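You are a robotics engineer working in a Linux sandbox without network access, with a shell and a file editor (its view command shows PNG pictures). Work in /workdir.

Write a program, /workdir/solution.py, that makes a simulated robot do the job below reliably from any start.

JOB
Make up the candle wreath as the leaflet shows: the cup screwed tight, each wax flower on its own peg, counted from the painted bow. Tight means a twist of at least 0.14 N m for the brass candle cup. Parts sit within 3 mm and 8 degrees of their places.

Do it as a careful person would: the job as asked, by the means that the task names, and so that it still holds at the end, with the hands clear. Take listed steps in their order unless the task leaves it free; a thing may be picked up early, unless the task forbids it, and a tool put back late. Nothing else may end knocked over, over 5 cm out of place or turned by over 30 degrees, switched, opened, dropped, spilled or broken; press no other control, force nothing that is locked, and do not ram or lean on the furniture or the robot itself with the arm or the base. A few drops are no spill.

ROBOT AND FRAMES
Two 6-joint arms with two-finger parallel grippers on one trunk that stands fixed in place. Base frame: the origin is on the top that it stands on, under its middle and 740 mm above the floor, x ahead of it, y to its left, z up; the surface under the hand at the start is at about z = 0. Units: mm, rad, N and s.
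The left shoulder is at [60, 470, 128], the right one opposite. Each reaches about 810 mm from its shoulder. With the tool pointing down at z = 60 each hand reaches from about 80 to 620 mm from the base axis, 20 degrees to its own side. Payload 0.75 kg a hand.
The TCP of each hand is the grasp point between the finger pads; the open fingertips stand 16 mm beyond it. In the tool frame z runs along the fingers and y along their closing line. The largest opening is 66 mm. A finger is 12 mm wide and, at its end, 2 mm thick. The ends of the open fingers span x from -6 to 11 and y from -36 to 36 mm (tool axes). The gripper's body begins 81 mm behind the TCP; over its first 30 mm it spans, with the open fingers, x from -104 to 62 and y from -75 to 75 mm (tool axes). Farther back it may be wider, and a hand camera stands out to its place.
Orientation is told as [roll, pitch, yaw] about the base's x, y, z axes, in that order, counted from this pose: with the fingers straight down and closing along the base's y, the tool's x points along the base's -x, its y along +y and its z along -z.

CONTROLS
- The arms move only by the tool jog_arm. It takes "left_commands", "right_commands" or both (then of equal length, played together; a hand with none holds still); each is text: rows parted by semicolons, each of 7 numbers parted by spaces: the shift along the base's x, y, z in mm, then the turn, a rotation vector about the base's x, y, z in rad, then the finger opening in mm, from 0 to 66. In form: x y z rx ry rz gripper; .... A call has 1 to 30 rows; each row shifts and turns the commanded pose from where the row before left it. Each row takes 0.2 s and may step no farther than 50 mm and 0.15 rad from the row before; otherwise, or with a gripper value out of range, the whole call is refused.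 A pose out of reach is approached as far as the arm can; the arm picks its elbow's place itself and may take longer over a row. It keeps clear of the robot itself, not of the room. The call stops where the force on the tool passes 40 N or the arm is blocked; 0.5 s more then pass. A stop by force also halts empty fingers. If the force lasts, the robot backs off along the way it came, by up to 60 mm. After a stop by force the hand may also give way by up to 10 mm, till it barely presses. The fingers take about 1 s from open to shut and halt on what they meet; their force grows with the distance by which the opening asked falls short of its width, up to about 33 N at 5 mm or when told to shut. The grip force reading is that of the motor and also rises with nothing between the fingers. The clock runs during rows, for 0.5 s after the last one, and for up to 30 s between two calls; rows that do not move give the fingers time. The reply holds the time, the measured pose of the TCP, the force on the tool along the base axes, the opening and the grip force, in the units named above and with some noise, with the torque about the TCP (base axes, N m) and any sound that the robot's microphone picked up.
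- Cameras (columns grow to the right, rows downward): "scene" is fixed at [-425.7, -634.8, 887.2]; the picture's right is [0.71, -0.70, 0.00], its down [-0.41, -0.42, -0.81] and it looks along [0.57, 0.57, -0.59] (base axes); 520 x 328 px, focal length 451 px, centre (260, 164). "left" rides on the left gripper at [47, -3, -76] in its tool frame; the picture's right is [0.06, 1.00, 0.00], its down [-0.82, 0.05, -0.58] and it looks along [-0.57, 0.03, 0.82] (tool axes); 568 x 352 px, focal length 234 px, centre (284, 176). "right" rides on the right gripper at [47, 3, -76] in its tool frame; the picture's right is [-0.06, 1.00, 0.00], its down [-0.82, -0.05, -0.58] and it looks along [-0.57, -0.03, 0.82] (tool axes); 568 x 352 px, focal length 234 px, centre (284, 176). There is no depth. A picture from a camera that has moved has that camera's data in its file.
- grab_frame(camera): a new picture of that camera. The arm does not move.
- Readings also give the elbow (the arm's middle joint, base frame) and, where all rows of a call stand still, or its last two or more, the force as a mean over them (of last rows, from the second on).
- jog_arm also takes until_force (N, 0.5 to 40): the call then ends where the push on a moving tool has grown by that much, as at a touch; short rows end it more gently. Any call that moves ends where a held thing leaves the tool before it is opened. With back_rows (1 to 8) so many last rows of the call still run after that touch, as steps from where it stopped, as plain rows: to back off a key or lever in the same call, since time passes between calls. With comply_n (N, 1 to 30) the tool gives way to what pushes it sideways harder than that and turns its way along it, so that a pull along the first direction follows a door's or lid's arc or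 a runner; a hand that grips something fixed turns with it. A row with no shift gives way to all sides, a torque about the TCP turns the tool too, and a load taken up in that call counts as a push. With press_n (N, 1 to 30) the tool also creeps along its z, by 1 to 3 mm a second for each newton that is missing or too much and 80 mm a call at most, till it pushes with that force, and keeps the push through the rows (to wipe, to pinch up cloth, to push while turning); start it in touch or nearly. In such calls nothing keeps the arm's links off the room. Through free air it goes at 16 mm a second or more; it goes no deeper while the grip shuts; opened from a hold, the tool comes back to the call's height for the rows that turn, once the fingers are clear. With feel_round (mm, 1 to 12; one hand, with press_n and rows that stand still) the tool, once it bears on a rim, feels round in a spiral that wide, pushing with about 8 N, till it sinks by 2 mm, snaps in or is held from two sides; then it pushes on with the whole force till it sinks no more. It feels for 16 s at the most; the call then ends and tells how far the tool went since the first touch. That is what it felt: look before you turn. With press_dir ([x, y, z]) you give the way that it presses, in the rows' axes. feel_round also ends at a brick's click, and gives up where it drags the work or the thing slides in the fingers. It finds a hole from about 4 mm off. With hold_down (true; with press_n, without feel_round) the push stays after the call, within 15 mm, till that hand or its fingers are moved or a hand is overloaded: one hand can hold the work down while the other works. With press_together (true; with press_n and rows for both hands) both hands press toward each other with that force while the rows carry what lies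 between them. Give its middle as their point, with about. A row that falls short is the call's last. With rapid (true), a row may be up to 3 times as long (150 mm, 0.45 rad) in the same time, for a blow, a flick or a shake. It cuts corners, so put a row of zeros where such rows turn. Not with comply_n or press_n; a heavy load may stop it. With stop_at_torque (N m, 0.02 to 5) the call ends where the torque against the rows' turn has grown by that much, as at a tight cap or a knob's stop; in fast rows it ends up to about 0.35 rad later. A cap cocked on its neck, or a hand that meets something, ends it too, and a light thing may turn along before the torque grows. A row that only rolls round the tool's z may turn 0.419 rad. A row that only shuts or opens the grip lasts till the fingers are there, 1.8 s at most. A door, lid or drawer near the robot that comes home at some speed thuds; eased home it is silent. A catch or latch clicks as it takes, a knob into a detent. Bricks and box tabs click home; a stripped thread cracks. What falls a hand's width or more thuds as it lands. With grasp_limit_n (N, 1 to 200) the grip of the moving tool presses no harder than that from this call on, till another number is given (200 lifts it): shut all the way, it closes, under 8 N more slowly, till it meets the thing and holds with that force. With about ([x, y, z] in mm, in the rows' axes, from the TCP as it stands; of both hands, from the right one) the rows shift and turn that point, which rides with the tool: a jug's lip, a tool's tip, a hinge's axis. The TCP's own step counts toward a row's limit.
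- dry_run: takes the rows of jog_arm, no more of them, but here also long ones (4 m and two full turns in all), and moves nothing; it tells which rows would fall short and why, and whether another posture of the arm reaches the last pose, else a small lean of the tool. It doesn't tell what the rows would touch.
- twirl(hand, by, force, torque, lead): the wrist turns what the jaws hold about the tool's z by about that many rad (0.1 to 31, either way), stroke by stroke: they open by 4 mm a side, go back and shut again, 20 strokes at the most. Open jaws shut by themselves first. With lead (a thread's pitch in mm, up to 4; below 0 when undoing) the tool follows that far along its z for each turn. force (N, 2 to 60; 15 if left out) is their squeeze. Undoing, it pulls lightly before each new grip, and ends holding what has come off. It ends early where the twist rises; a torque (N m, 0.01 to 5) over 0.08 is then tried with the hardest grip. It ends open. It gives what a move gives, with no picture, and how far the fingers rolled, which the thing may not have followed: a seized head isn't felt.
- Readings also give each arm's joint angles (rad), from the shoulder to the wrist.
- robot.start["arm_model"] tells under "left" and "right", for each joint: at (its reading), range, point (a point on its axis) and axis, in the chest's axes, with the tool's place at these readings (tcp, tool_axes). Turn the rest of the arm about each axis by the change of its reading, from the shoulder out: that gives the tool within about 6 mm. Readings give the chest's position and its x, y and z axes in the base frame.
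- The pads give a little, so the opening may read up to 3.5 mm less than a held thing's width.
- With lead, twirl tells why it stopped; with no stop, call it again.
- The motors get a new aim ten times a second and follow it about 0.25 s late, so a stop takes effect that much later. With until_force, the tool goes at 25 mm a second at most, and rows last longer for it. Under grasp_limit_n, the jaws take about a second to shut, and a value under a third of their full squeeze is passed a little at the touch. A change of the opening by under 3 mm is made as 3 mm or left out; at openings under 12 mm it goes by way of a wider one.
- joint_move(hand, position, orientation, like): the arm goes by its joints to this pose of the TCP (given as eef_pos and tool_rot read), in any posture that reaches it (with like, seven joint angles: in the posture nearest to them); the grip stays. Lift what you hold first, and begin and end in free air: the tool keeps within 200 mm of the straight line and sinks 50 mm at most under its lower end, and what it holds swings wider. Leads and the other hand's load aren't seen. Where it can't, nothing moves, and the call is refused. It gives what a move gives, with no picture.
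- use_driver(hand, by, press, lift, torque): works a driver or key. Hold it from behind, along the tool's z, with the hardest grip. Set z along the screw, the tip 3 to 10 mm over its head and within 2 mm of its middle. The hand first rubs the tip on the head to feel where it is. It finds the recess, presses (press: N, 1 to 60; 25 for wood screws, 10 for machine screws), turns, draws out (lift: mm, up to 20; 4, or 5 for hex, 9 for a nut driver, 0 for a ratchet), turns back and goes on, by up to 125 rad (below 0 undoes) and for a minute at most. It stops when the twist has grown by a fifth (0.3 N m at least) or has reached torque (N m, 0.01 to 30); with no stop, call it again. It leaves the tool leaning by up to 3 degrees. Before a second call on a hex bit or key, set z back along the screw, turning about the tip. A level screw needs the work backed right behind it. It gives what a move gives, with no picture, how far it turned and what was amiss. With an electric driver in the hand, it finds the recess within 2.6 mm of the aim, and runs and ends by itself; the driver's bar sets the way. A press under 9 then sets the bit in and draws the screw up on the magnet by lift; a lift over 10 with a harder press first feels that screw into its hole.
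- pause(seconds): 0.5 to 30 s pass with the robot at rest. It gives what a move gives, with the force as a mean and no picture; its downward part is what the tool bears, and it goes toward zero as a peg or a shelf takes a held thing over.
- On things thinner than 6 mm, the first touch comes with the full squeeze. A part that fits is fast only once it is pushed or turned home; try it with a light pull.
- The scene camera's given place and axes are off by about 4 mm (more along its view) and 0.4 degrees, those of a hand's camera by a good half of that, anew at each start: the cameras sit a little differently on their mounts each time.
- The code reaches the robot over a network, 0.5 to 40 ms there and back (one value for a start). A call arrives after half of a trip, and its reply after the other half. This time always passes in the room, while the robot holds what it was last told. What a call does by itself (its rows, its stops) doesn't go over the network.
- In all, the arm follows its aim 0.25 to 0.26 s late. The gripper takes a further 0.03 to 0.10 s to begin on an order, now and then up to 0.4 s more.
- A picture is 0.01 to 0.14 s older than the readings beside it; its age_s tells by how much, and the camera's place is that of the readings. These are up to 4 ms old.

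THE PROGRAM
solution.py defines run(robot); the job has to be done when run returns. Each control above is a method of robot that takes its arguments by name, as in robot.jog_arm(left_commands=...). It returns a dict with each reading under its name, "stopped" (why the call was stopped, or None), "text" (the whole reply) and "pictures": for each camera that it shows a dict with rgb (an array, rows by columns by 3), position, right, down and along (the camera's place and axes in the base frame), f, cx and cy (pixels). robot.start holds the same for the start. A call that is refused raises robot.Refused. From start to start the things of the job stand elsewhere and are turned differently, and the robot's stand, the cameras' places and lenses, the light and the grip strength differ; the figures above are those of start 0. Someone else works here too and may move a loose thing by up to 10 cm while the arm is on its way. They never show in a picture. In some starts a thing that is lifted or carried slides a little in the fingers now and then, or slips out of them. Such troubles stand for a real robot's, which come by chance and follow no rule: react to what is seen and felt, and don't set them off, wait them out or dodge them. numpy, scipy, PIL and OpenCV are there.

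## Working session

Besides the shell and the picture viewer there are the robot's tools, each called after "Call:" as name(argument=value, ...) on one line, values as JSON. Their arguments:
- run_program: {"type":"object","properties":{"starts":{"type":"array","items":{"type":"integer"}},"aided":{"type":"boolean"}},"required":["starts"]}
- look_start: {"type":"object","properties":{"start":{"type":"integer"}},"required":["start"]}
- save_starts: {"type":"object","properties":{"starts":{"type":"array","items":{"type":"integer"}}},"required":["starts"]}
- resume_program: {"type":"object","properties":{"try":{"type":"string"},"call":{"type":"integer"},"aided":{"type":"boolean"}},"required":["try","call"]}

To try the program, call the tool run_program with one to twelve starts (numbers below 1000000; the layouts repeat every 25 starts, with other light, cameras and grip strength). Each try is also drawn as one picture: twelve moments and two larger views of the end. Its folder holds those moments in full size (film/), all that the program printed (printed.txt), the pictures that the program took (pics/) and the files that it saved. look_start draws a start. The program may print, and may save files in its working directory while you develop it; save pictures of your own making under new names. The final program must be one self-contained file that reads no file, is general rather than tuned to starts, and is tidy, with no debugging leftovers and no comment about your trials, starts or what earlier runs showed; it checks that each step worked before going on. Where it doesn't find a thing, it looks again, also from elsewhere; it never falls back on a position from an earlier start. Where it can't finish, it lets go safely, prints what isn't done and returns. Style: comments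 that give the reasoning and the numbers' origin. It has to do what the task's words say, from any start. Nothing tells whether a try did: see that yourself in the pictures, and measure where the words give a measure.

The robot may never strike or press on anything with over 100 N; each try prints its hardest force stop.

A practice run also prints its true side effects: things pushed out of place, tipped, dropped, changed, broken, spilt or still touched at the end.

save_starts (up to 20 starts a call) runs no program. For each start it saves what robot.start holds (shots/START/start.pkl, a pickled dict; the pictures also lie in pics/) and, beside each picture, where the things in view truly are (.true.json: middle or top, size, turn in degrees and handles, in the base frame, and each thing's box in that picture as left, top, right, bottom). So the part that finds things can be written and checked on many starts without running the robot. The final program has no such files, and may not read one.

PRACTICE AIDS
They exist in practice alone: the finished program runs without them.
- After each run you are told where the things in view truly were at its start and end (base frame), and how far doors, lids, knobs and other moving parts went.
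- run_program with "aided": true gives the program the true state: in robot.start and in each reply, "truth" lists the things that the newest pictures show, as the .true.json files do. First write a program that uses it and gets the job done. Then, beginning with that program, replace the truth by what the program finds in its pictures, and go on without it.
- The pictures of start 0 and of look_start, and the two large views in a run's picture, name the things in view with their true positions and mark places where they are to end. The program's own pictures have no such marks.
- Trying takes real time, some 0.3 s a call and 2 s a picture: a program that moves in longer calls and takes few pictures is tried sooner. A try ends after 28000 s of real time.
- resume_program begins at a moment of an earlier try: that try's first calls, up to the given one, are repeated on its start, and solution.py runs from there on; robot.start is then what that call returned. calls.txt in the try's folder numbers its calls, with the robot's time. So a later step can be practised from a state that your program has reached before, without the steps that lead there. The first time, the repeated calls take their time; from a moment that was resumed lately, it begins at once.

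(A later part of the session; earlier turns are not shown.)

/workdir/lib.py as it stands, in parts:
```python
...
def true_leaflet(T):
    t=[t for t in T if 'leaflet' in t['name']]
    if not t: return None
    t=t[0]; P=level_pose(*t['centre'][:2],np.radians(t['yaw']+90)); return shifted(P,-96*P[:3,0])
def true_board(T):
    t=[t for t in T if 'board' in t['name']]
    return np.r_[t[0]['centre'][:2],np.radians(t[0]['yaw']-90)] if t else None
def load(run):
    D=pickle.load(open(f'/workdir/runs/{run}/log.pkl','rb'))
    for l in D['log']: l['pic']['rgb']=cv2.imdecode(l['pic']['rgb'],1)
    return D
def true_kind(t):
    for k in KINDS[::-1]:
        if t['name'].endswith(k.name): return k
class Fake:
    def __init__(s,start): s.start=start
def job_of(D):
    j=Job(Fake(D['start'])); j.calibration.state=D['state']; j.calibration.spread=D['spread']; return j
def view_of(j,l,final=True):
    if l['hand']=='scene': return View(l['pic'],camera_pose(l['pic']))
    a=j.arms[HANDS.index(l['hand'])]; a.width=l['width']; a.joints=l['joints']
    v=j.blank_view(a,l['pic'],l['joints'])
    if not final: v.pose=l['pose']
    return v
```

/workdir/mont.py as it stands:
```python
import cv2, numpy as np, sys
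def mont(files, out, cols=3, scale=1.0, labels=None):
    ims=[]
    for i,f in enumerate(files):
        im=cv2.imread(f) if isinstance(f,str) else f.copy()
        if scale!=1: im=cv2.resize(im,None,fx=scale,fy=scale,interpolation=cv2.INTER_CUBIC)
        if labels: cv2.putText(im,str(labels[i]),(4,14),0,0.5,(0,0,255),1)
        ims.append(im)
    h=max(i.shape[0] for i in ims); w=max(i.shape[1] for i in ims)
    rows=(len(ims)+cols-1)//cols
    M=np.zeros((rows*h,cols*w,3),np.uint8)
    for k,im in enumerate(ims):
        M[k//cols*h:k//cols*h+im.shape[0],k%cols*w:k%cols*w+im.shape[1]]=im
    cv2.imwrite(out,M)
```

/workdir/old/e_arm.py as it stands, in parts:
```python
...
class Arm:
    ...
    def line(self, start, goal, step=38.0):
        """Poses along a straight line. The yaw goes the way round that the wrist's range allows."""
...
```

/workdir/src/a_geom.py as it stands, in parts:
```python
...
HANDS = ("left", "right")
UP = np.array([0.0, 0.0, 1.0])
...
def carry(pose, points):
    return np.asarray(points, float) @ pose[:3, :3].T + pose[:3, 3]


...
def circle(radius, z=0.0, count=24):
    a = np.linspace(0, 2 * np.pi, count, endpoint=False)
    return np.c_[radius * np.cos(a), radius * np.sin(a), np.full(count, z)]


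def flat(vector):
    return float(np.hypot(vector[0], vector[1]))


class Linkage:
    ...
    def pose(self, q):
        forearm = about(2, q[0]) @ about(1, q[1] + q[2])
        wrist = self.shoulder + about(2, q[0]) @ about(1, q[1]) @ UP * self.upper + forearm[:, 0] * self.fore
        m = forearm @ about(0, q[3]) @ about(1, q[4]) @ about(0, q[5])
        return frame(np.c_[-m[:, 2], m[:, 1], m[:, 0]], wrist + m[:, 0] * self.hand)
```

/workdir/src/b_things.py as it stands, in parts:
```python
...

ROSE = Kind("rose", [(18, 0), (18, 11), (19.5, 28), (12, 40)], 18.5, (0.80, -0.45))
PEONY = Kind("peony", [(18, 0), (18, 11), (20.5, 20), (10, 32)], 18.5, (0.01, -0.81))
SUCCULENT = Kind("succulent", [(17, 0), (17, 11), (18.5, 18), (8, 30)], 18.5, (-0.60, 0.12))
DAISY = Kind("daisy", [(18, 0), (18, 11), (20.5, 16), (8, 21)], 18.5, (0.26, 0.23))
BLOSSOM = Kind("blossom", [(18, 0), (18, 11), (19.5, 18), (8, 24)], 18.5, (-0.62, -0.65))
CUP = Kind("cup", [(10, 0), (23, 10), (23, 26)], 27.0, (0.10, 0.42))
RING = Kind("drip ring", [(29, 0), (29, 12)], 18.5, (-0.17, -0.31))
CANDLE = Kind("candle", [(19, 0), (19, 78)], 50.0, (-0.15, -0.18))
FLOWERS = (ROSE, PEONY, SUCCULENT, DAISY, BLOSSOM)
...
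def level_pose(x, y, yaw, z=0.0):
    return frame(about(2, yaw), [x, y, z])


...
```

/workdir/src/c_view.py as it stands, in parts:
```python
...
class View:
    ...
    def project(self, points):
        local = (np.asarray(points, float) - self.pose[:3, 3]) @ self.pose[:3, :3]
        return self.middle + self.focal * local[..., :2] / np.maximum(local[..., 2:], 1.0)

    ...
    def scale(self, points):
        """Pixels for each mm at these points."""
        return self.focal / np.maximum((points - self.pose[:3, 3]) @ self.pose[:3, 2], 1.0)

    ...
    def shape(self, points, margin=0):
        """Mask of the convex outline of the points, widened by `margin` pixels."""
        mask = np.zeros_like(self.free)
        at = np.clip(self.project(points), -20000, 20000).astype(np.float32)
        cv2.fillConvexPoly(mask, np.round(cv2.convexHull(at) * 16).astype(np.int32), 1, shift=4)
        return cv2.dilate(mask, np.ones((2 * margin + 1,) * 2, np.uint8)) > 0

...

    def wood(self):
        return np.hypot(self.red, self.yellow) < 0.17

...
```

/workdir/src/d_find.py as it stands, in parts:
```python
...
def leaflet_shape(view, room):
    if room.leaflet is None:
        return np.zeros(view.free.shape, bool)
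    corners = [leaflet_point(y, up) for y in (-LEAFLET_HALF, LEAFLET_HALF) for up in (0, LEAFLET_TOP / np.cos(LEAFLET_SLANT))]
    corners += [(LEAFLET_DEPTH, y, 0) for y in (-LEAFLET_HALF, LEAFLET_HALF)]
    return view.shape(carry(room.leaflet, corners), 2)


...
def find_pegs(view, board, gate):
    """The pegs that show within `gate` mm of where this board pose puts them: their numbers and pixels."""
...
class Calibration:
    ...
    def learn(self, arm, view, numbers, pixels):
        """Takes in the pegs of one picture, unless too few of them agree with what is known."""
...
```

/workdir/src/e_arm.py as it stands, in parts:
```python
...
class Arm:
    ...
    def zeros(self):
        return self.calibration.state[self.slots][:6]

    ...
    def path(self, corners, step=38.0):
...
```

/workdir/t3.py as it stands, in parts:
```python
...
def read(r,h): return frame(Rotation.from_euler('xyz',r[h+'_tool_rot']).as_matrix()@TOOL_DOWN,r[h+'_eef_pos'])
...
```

View /workdir/v/a.png

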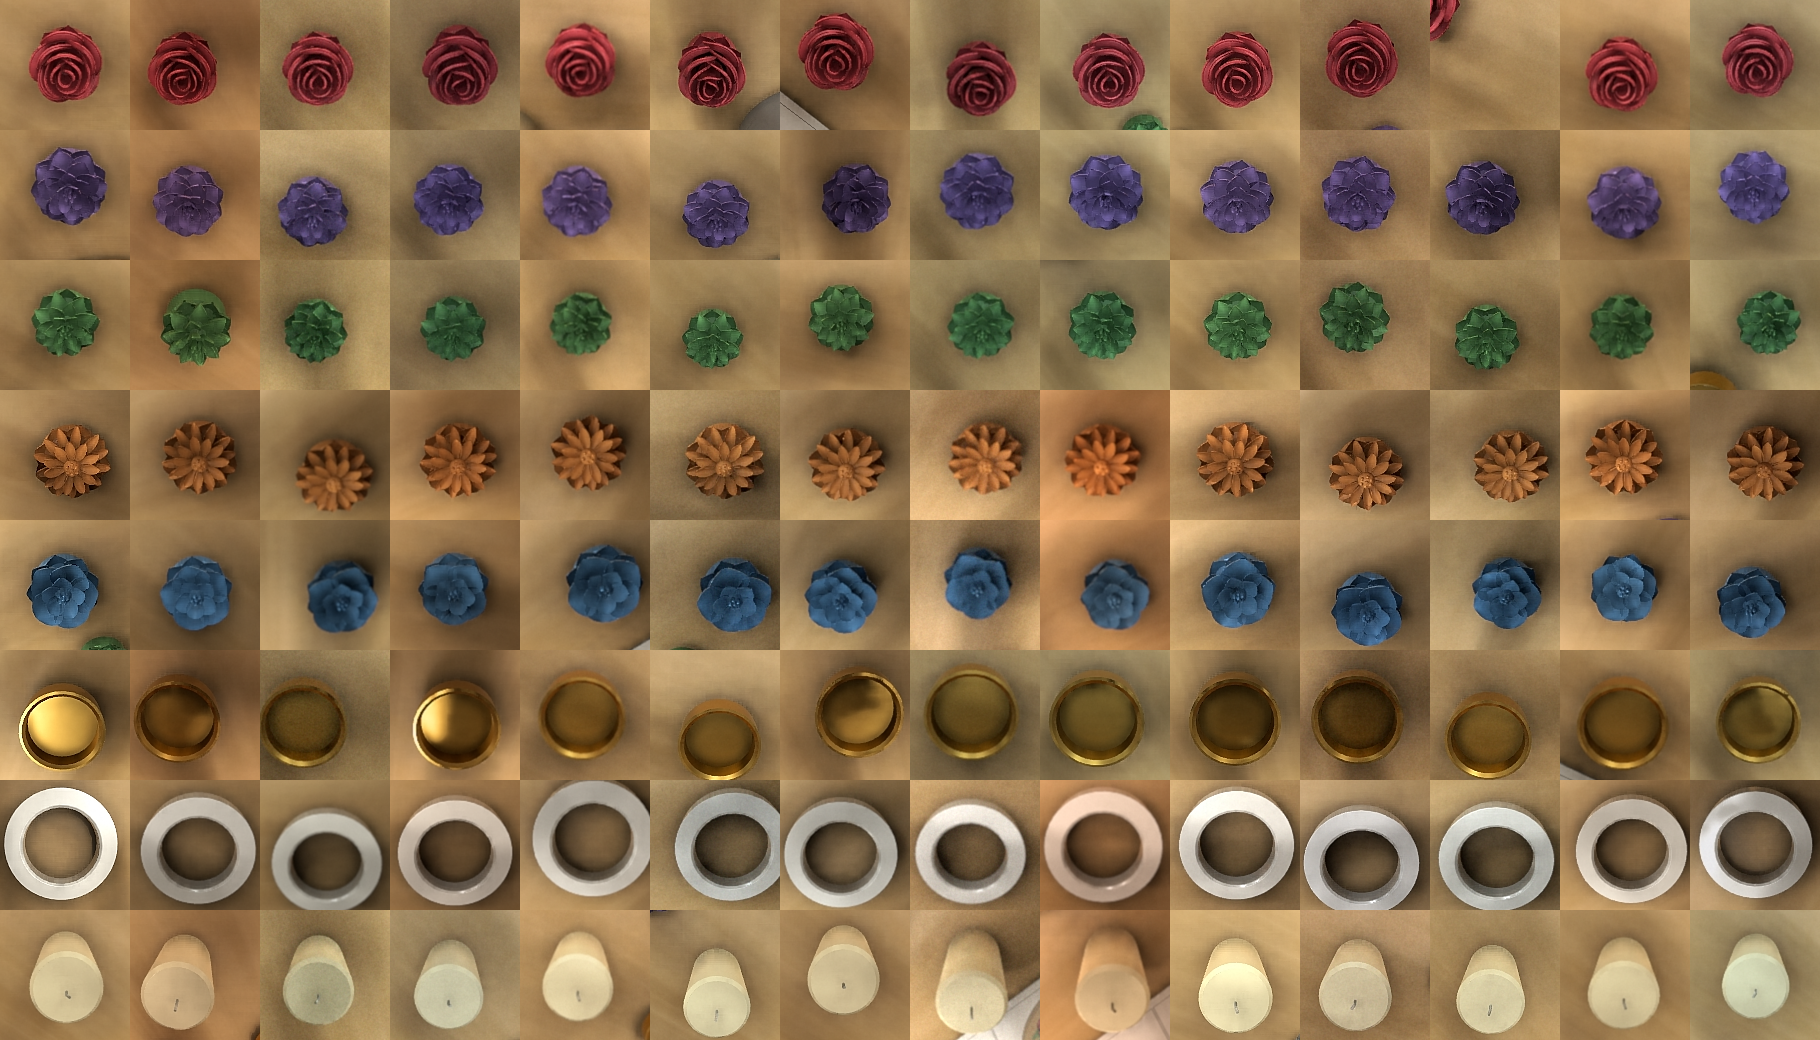

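```bash
cd /workdir; cat >> lib.py <<'E'
import io,contextlib,os
def recal(D):
    """job with calibration against the true board"""
    j=job_of(D); old=D['state'].copy(); O=[]
    for l in D['log']:
        if l['tag'] in('calibrate','survey'):
            v=view_of(j,l); O.append((l,v,*find_pegs(v,level_pose(*old[24:],20),8)))
    c=j.calibration; c.__init__(); tb=true_board(D['log'][0]['truth']); c.state=old.copy(); c.state[24:]=tb; c.spread[24:,24:]=np.diag([.3,.3,.005])**2
    with contextlib.redirect_stdout(io.StringIO()):
        for l,v,n,px in O: c.learn(j.arms[HANDS.index(l['hand'])],v,n,px)
    j.room.board=level_pose(*tb,20)
    for l in D['log']:
        if true_leaflet(l['truth']) is not None: j.room.leaflet=true_leaflet(l['truth'])
    return j
def runs(pat): return [os.path.basename(r) for r in sorted(glob.glob('/workdir/runs/'+pat))]
E
cat > t16.py <<'E'
from lib import *
cols={'rose':(0,0,255),'peony':(255,0,160),'succulent':(0,200,0),'daisy':(0,140,255),'blossom':(255,120,0),'cup':(0,200,200),'drip ring':(200,200,200),'candle':(255,255,0),'wood':(60,90,140)}
P={k:[] for k in cols}
for r in runs('01[12]_*'):
    D=load(r); j=recal(D)
    for l in D['log']:
        if l['hand']=='scene': continue
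        v=view_of(j,l); F=np.dstack([v.red,v.yellow,v.light])
        for t in l['truth']:
            k=true_kind(t)
            if not k: continue
            c=np.r_[t['centre'][:2],0]; m=v.shape(k.outline*[.75,.75,1]+c)
            if k is RING: m=v.shape(circle(27,12)+c)&~v.shape(circle(22,12)+c)
            if k is CANDLE: m=v.shape(circle(15,78)+c)
            if m.sum()<20 or not v.free[m].all() or (m&leaflet_shape(v,j.room)).any() or v.scale(c)<.4 or v.scale(c)>5: continue
            P[k.name].append(F[m][np.random.choice(m.sum(),30)])
            m=v.shape(k.outline*[1.9,1.9,1]+c)&~v.shape(k.outline*[1.3,1.3,1]+c,2)&(v.free>0)&~leaflet_shape(v,j.room)&~v.shape(carry(j.room.board,circle(110)))
            if m.sum()>20: P['wood'].append(F[m][np.random.choice(m.sum(),10)])
im=np.zeros((900,1800,3),np.uint8)
for g in np.arange(-1,1.01,.2):
    for o in (0,900): cv2.line(im,(o+int(450+g*380),0),(o+int(450+g*380),900),(40,40,40)); cv2.line(im,(o,int(450-g*380)),(o+900,int(450-g*380)),(40,40,40))
for k in list(cols)[::-1]:
    A=np.concatenate(P[k]); print(k,len(P[k]),np.percentile(A,[2,16,50,84,98],axis=0).T.round(2).tolist())
    for a in A[:6000]: cv2.circle(im,(int(450+a[0]*380),int(450-a[1]*380)),0,cols[k]); cv2.circle(im,(int(1350+a[2]*250),int(450-a[1]*380)),0,cols[k])
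cv2.imwrite('v/a.png',im)
E
python3 t16.py
```

```text
wood 1150 [[-0.03, -0.01, 0.0, 0.02, 0.04], [-0.07, -0.03, 0.01, 0.04, 0.06], [-0.48, -0.19, -0.04, 0.08, 0.19]]
candle 49 [[-0.21, -0.19, -0.14, -0.02, 0.05], [-0.3, -0.24, -0.17, -0.02, 0.04], [-0.34, 0.03, 0.29, 0.41, 0.44]]
drip ring 78 [[-0.23, -0.2, -0.18, -0.13, -0.01], [-0.39, -0.35, -0.32, -0.27, -0.04], [-0.25, 0.15, 0.36, 0.5, 0.63]]
cup 106 [[-0.2, 0.01, 0.12, 0.27, 0.37], [-0.35, 0.29, 0.45, 0.88, 1.25], [-1.5, -0.94, -0.54, 0.0, 0.39]]
blossom 109 [[-0.74, -0.64, -0.59, -0.49, -0.21], [-0.7, -0.65, -0.61, -0.53, -0.34], [-1.18, -0.8, -0.49, -0.19, -0.0]]
daisy 86 [[0.14, 0.21, 0.26, 0.32, 0.41], [0.09, 0.17, 0.24, 0.33, 0.5], [-1.09, -0.65, -0.36, -0.05, 0.12]]
succulent 325 [[-0.69, -0.62, -0.56, -0.41, -0.06], [-0.0, 0.07, 0.13, 0.21, 0.37], [-1.5, -1.05, -0.73, -0.45, -0.07]]
peony 192 [[-0.03, -0.01, 0.02, 0.07, 0.16], [-0.92, -0.84, -0.79, -0.66, -0.21], [-1.43, -0.97, -0.62, -0.38, -0.11]]
rose 205 [[0.15, 0.59, 0.76, 0.97, 1.28], [-0.52, -0.47, -0.42, -0.29, -0.05], [-1.86, -1.27, -0.83, -0.47, -0.14]]
```

View /workdir/v/a.png

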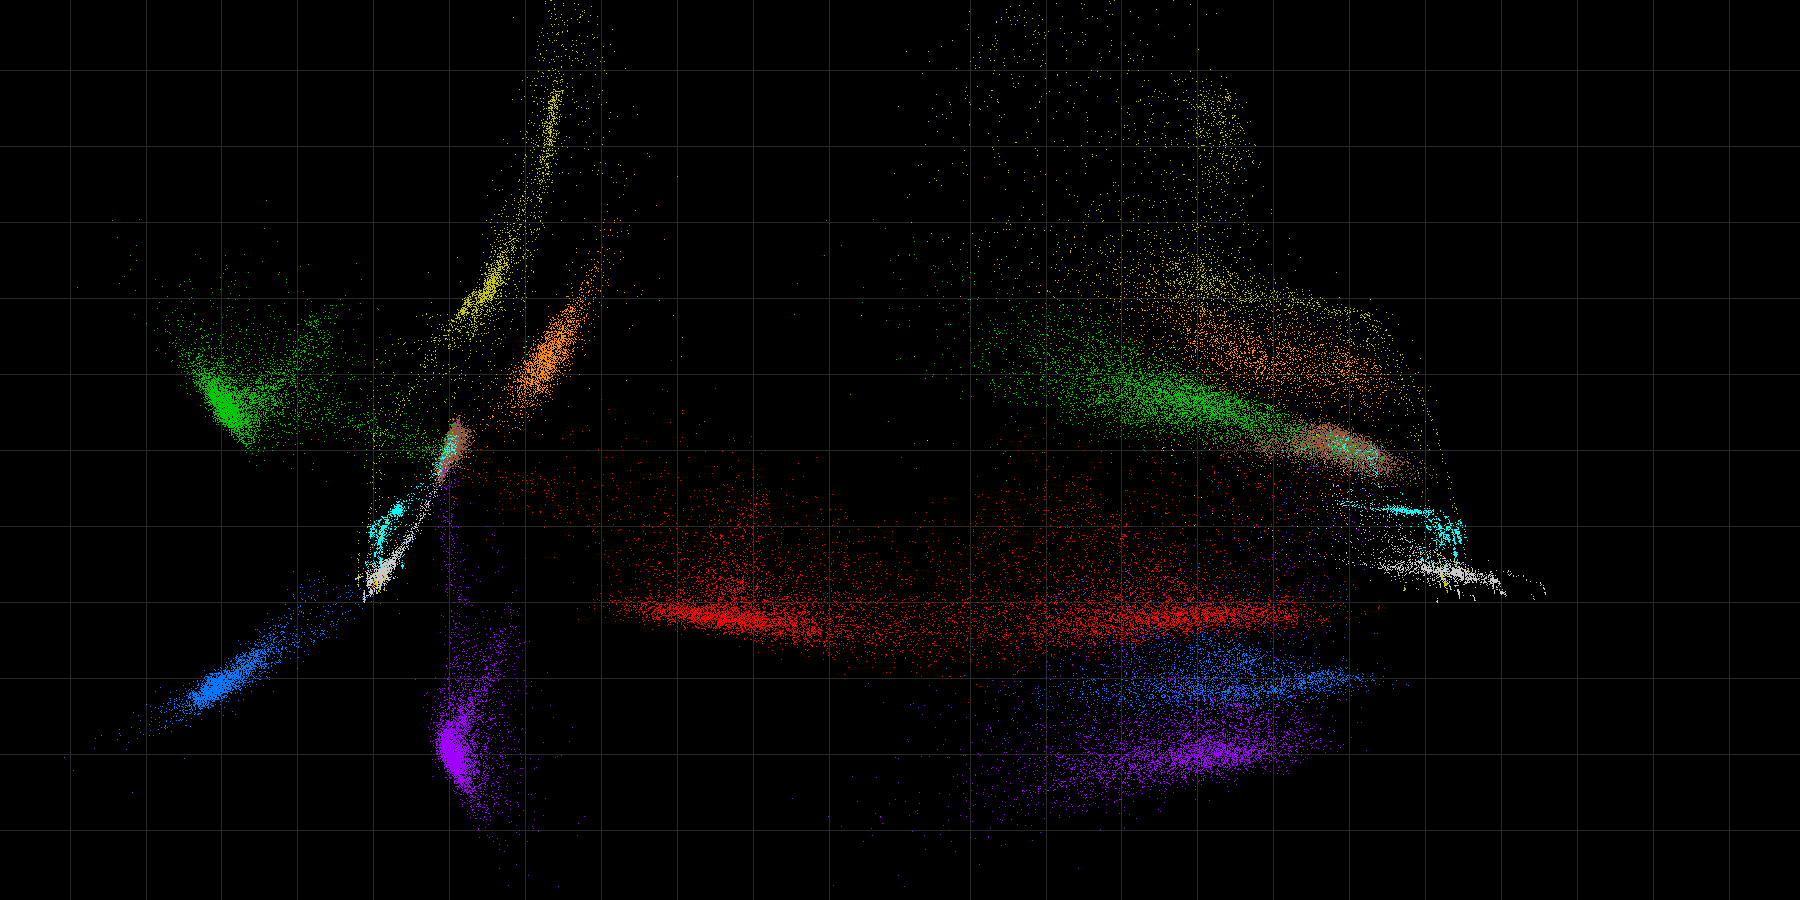

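```bash
cd /workdir; python3 - <<'E'
s=open('src/b_things.py').read()
for a,b in (("(0.80, -0.45)","(0.76, -0.42)"),("(0.01, -0.81)","(0.02, -0.79)"),("(-0.60, 0.12)","(-0.56, 0.13)"),("(0.26, 0.23)","(0.26, 0.24)"),("(-0.62, -0.65)","(-0.59, -0.61)"),("(0.10, 0.42)","(0.10, 0.42)"),("(-0.17, -0.31)","(-0.18, -0.32)"),("(-0.15, -0.18)","(-0.14, -0.17)")): s=s.replace(a,b)
open('src/b_things.py','w').write(s)
s=open('src/c_view.py').read()
s=s.replace('''    def wood(self):''','''    def coloured(self, kind):
        """The pixels nearer to this kind's colour than to wood or to any other kind's."""
        if kind in (RING, CANDLE):  # both are pale, and differ from wood much as grey things do
            return (0.6 * self.red + 0.8 * self.yellow < 0.45 * kind.colour @ [0.6, 0.8]) & (self.light > -0.45) & (
                np.hypot(self.red + 0.15, self.yellow + 0.25) < 0.25)
        colours = [kind.colour, (0, 0), (-0.2, -0.4)] + [other.colour for other in FLOWERS + (CUP,) if other is not kind]
        distances = [(self.red - red) ** 2 + (self.yellow - yellow) ** 2 for red, yellow in colours]
        return distances[0] < np.min(distances[1:], axis=0)

    def wood(self):''')
open('src/c_view.py','w').write(s)
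E
cat > t17.py <<'E'
from lib import *
from scipy.optimize import least_squares
A=np.linspace(0,2*np.pi,36,endpoint=False); U=np.c_[np.cos(A),np.sin(A)]; A2=np.linspace(0,2*np.pi,72,endpoint=False); Nn=np.c_[np.cos(A2),np.sin(A2)]
DOT=U@Nn.T
def radial(v,pts,c):
    h=((v.project(pts)-c)@Nn.T).max(0); return np.where(DOT>.1,h/np.maximum(DOT,.1),1e9).min(1)
S={k.name:[] for k in FLOWERS}
class Lite(View):
    def __init__(s,v): s.pose,s.focal,s.middle=v.pose,v.focal,v.middle
for r in runs('01[2]_*'):
    D=load(r); j=recal(D)
    for l in D['log']:
        if l['hand']=='scene': continue
        v=view_of(j,l); bad=(v.free==0)|leaflet_shape(v,j.room)|v.shape(carry(j.room.board,circle(100)))
        for t in l['truth']:
            k=true_kind(t)
            if k not in FLOWERS: continue
            c=np.r_[t['centre'][:2],0]; sc=v.scale(c)
            if not .9<sc<3: continue
            pts=k.outline*[1.3,1.3,1.1]+c; px=v.project(pts)
            if px.min()<0 or px[:,0].max()>567 or px[:,1].max()>351 or bad[v.shape(pts)].any(): continue
            m=v.coloured(k).astype(np.float32); c0=v.project(c+UP*k.height/2); R=radial(v,pts,c0)
            s=np.linspace(0,1,100); at=(c0+U[:,None]*(R[:,None]*s)[...,None]).astype(np.float32)
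            g=cv2.remap(m,at[...,0],at[...,1],cv2.INTER_LINEAR); g[:,:40]=1
            d=(c-v.pose[:3,3]); S[k.name].append((Lite(v),c,c0,g.mean(1)*R,sc,np.degrees(np.arctan2(flat(d),-d[2]))))
for k in FLOWERS:
    prof=lambda p:[(p[0],0),(p[1],p[2]),(p[3],p[4]),(p[5],k.height-1)]
    p0=np.array([17,k.radius-1,k.height*.45,k.radius-3,k.height*.75,6])
    def f(p):
        o=np.concatenate([circle(a,b) for a,b in prof(p)])
        return np.r_[np.concatenate([(radial(v,o+c,c0)-R)/sc for v,c,c0,R,sc,ang in S[k.name]]),(p-p0)/1.0]
    r=least_squares(f,p0,loss='soft_l1',diff_step=.01)
    print(k.name,len(S[k.name]),np.percentile([s[-1] for s in S[k.name]],[10,50,90]),np.round(prof(r.x),1).tolist(),r.fun.std())
E
python3 t17.py
```

```text
rose 35 [16.89 19.39 46.44] [[16.3, 0.0], [19.4, 25.0], [17.6, 29.7], [7.3, 39.0]] 2.206309210229846
peony 38 [17.55 20.26 49.55] [[16.1, 0.0], [19.2, 14.2], [18.0, 19.8], [5.5, 31.0]] 2.1442296505381107
succulent 55 [17.44 19.89 43.7 ] [[15.4, 0.0], [17.1, 15.0], [17.5, 11.6], [4.5, 29.0]] 2.0983943698191214
daisy 16 [19.96 21.17 47.91] [[16.7, 0.0], [19.5, 13.3], [18.9, 15.9], [6.0, 20.0]] 1.7896897614512224
blossom 17 [19.82 21.33 44.69] [[13.7, 0.0], [17.6, 10.1], [17.4, 20.3], [6.0, 23.0]] 2.106395428373647
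```

```bash
cd /workdir && ls && wc -l src/*.py && cat src/a_geom.py src/b_things.py
```

```text
ba.py
ba0.pkl
ba2.py
base.py
col.py
dense.py
exp.py
exp_base.py
fit.py
fr.py
leafchk.py
lib.py
lib0.py
mk.sh
mont.py
obs.pkl
old
pics
runs
shots
solution.py
src
start0
t1.py
t10.py
t11.py
t12.py
t13.py
t14.py
t15.py
t16.py
t17.py
t2.py
t3.py
t4.py
t5.py
t6.py
t7.py
t8.py
t9.py
truths.py
v
  122 src/a_geom.py
   98 src/b_things.py
   85 src/c_view.py
  135 src/d_find.py
  166 src/e_arm.py
   45 src/f_plan.py
   77 src/g_job.py
  728 total
import itertools

import cv2
import numpy as np
from scipy.linalg import block_diag
from scipy.spatial.transform import Rotation

HANDS = ("left", "right")
UP = np.array([0.0, 0.0, 1.0])
TOOL_DOWN = np.diag([-1.0, 1.0, -1.0])  # the tool's axes at roll = pitch = yaw = 0


# ------------------------------------------------------------------ geometry

def turn(vector):
    return Rotation.from_rotvec(vector).as_matrix()


def turn_vector(matrix):
    return Rotation.from_matrix(matrix).as_rotvec()


def about(axis, angle):
    """Rotation about the x (0), y (1) or z (2) axis."""
    c, s = np.cos(angle), np.sin(angle)
    i, j = (axis + 1) % 3, (axis + 2) % 3
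    m = np.eye(3)
    m[i, i], m[j, j], m[i, j], m[j, i] = c, c, -s, s
    return m


def frame(rotation, position):
    m = np.eye(4)
    m[:3, :3], m[:3, 3] = rotation, position
    return m


def shifted(pose, shift):
    return frame(pose[:3, :3], pose[:3, 3] + shift)


def inverse(pose):
    return frame(pose[:3, :3].T, -pose[:3, :3].T @ pose[:3, 3])


def carry(pose, points):
    return np.asarray(points, float) @ pose[:3, :3].T + pose[:3, 3]


def gap(pose, goal):
    """Shift and rotation vector, in the outer frame's axes, from pose to goal."""
    return np.r_[goal[:3, 3] - pose[:3, 3], turn_vector(goal[:3, :3] @ pose[:3, :3].T)]


def nudged(pose, step):
    return frame(turn(step[3:]) @ pose[:3, :3], pose[:3, 3] + step[:3])


def tool_pose(position, yaw, lean=0.0):
    """Fingers down, closing line level. The camera looks toward the heading `yaw`;
    a positive lean tips the fingers that way too, so the wrist stays behind."""
    return frame(about(2, yaw) @ about(1, -lean) @ TOOL_DOWN, position)


def yaw_and_lean(pose):
    yaw = np.arctan2(-pose[0, 1], pose[1, 1])
    along = about(2, -yaw) @ pose[:3, 2]
    return yaw, np.arctan2(along[0], -along[2])


def wrap(angle):
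    return (angle + np.pi) % (2 * np.pi) - np.pi


def circle(radius, z=0.0, count=24):
    a = np.linspace(0, 2 * np.pi, count, endpoint=False)
    return np.c_[radius * np.cos(a), radius * np.sin(a), np.full(count, z)]


def flat(vector):
    return float(np.hypot(vector[0], vector[1]))


class Linkage:
    """One arm in closed form: waist, shoulder, elbow and a roll-pitch-roll wrist."""

    def __init__(self, start, hand):
        model = start["arm_model"][hand]
        points = np.array(model["point"]) + start["chest position"]
        tcp = np.array(model["tcp"]) + start["chest position"]
        self.shoulder = points[1]
        self.upper = np.linalg.norm(points[3] - points[1])
        self.fore = np.linalg.norm(points[5] - points[3])
        self.hand = np.linalg.norm(tcp - points[5])
        # Entry 2 of the model is a joint that this arm lacks. The pitch joints' zeros
        # differ from those used here; the roll joints' ranges are symmetric.
        used = [0, 1, 3, 4, 5, 6]
        here = self.joints(frame(np.array(model["tool_axes"]).T, tcp))
        zero = (here - np.array(model["at"])[used]) * [0, 1, 1, 0, 1, 0]
        self.low, self.high = np.array(model["range"])[used].T + zero

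    def stretch(self, pose):
        """Distance from the shoulder to the wrist."""
        return np.linalg.norm(pose[:3, 3] - self.hand * pose[:3, 2] - self.shoulder)

    def joints(self, pose):
        x, y, z = pose[:3, 3] - self.hand * pose[:3, 2] - self.shoulder
        waist, out = np.arctan2(y, x), np.hypot(x, y)
        far = min(np.hypot(out, z), self.upper + self.fore - 1e-3)
        at_shoulder = np.arccos(np.clip((far**2 + self.upper**2 - self.fore**2) / (2 * far * self.upper), -1, 1))
        at_elbow = np.arccos(np.clip((self.upper**2 + self.fore**2 - far**2) / (2 * self.upper * self.fore), -1, 1))
        shoulder, elbow = np.arctan2(out, z) - at_shoulder, np.pi / 2 - at_elbow
        forearm = about(2, waist) @ about(1, shoulder + elbow)
        m = forearm.T @ np.c_[pose[:3, 2], pose[:3, 1], -pose[:3, 0]]
        return np.array([waist, shoulder, elbow, np.arctan2(m[1, 0], -m[2, 0]),
                         np.arccos(np.clip(m[0, 0], -1, 1)), np.arctan2(m[0, 1], m[0, 2])])

    def pose(self, q):
        forearm = about(2, q[0]) @ about(1, q[1] + q[2])
        wrist = self.shoulder + about(2, q[0]) @ about(1, q[1]) @ UP * self.upper + forearm[:, 0] * self.fore
        m = forearm @ about(0, q[3]) @ about(1, q[4]) @ about(0, q[5])
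        return frame(np.c_[-m[:, 2], m[:, 1], m[:, 0]], wrist + m[:, 0] * self.hand)


# ------------------------------------------------------------------ the kit

class Kind:
    """A kind of part, as a body of revolution. `profile` lists (radius, height) from the foot up,
    `grip` is the TCP's height over the foot, and `colour` is (red, yellow) as View counts them."""

    def __init__(self, name, profile, grip, colour):
        self.name, self.profile, self.grip, self.colour = name, profile, grip, np.array(colour)
        self.radius, self.height = np.max(profile, axis=0)
        self.outline = np.concatenate([circle(radius, z) for radius, z in profile])


ROSE = Kind("rose", [(18, 0), (18, 11), (19.5, 28), (12, 40)], 18.5, (0.76, -0.42))
PEONY = Kind("peony", [(18, 0), (18, 11), (20.5, 20), (10, 32)], 18.5, (0.02, -0.79))
SUCCULENT = Kind("succulent", [(17, 0), (17, 11), (18.5, 18), (8, 30)], 18.5, (-0.56, 0.13))
DAISY = Kind("daisy", [(18, 0), (18, 11), (20.5, 16), (8, 21)], 18.5, (0.26, 0.24))
BLOSSOM = Kind("blossom", [(18, 0), (18, 11), (19.5, 18), (8, 24)], 18.5, (-0.59, -0.61))
CUP = Kind("cup", [(10, 0), (23, 10), (23, 26)], 27.0, (0.10, 0.42))
RING = Kind("drip ring", [(29, 0), (29, 12)], 18.5, (-0.18, -0.32))
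CANDLE = Kind("candle", [(19, 0), (19, 78)], 50.0, (-0.14, -0.17))
FLOWERS = (ROSE, PEONY, SUCCULENT, DAISY, BLOSSOM)
KINDS = FLOWERS + (CUP, RING, CANDLE)

# The board's frame has its origin on its top at the stud, and x toward the bow.
BOARD_TOP, BOARD_RADIUS, PEG_HEIGHT = 20.0, 104.0, 9.0
PEG_ANGLES = np.radians(38.0 + 35.5 * np.arange(9))
PEGS = np.c_[77.1 * np.cos(PEG_ANGLES), 77.1 * np.sin(PEG_ANGLES), np.zeros(9)]


def level_pose(x, y, yaw, z=0.0):
    return frame(about(2, yaw), [x, y, z])


class Seat:
    """Where a part's foot belongs in the board's frame. It meets its peg or bore `entry` mm higher."""

    def __init__(self, name, kind, place, entry):
        self.name, self.kind, self.place, self.entry = name, kind, np.array(place, float), entry


# The leaflet's flowers, counter-clockwise from the bow as seen from above.
PEG_SEATS = [Seat(f"{kind.name} on peg {k + 1}", kind, PEGS[k], PEG_HEIGHT) for k, kind in enumerate(
    (ROSE, SUCCULENT, PEONY, DAISY, SUCCULENT, ROSE, BLOSSOM, SUCCULENT, PEONY))]
CUP_SEAT = Seat("cup on the stud", CUP, (0, 0, 4.0), 5.0)  # on the thread's start, 3.5 turns from home
RING_SEAT = Seat("drip ring on the cup", RING, (0, 0, 26.5), 0.0)
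CANDLE_SEAT = Seat("candle in the cup", CANDLE, (0, 0, 15.0), 23.5)

# The leaflet's frame has its origin in the middle of its front edge, and x toward its back.
LEAFLET_HALF, LEAFLET_DEPTH, LEAFLET_TOP, LEAFLET_SLANT = 210.0, 193.0, 265.0, np.radians(30.0)


class Part:
    def __init__(self, kind, foot):
        self.kind, self.foot = kind, np.array(foot, float)


class Room:
    """What is known to stand on the table, and how near the arm comes to it."""

    # The robot's own pedestals as upright cylinders (x, y, radius, top), and its camera pole.
    PEDESTALS = [(0, 0, 45, 60), (60, 470, 110, 45), (60, 470, 75, 200), (60, -470, 110, 45), (60, -470, 75, 200)]
    POLE = np.array([-175.0, 0.0, 575.0])

    def __init__(self):
        self.board = self.leaflet = None
        self.loose, self.fitted = [], []

    def posts(self, without=None):
        """Everything round, as upright cylinders."""
        parts = [part for part in self.loose if part is not without]
        posts = list(self.PEDESTALS)
        if self.board is not None:
            parts += [Part(seat.kind, carry(self.board, seat.place)) for seat in self.fitted if seat is not without]
            posts.append((*self.board[:2, 3], BOARD_RADIUS, BOARD_TOP - 8))
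            posts += [(*carry(self.board, seat.place)[:2], 4, BOARD_TOP + PEG_HEIGHT)
                      for seat in PEG_SEATS if seat is not without]
        return np.array(posts + [(*part.foot[:2], part.kind.radius, part.foot[2] + part.kind.height) for part in parts])

    @property
    def wall(self):
        """A wall may stand on the left, beyond the parts and the left pedestal."""
        return max([575.0] + [part.foot[1] + 150 for part in self.loose])

    def clearance(self, points, posts):
        """The least distance from these points to anything."""
        aside = np.hypot(points[:, :1] - posts[:, 0], points[:, 1:2] - posts[:, 1]) - posts[:, 2]
        least = np.maximum(aside, points[:, 2:] - posts[:, 3]).min()
        along = np.clip(points @ self.POLE / (self.POLE @ self.POLE), 0, 1)
        pole = np.linalg.norm(points - np.outer(along, self.POLE), axis=1).min() - 35
        least = min(least, pole, self.wall - points[:, 1].max())
        if self.leaflet is not None:
            x, y, z = carry(inverse(self.leaflet), points).T
            face = z * np.sin(LEAFLET_SLANT) - x * np.cos(LEAFLET_SLANT)
            outside = np.max([face, x - LEAFLET_DEPTH, np.abs(y) - LEAFLET_HALF, z - LEAFLET_TOP], axis=0)
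            least = min(least, outside.min() - 5)
        return least
```

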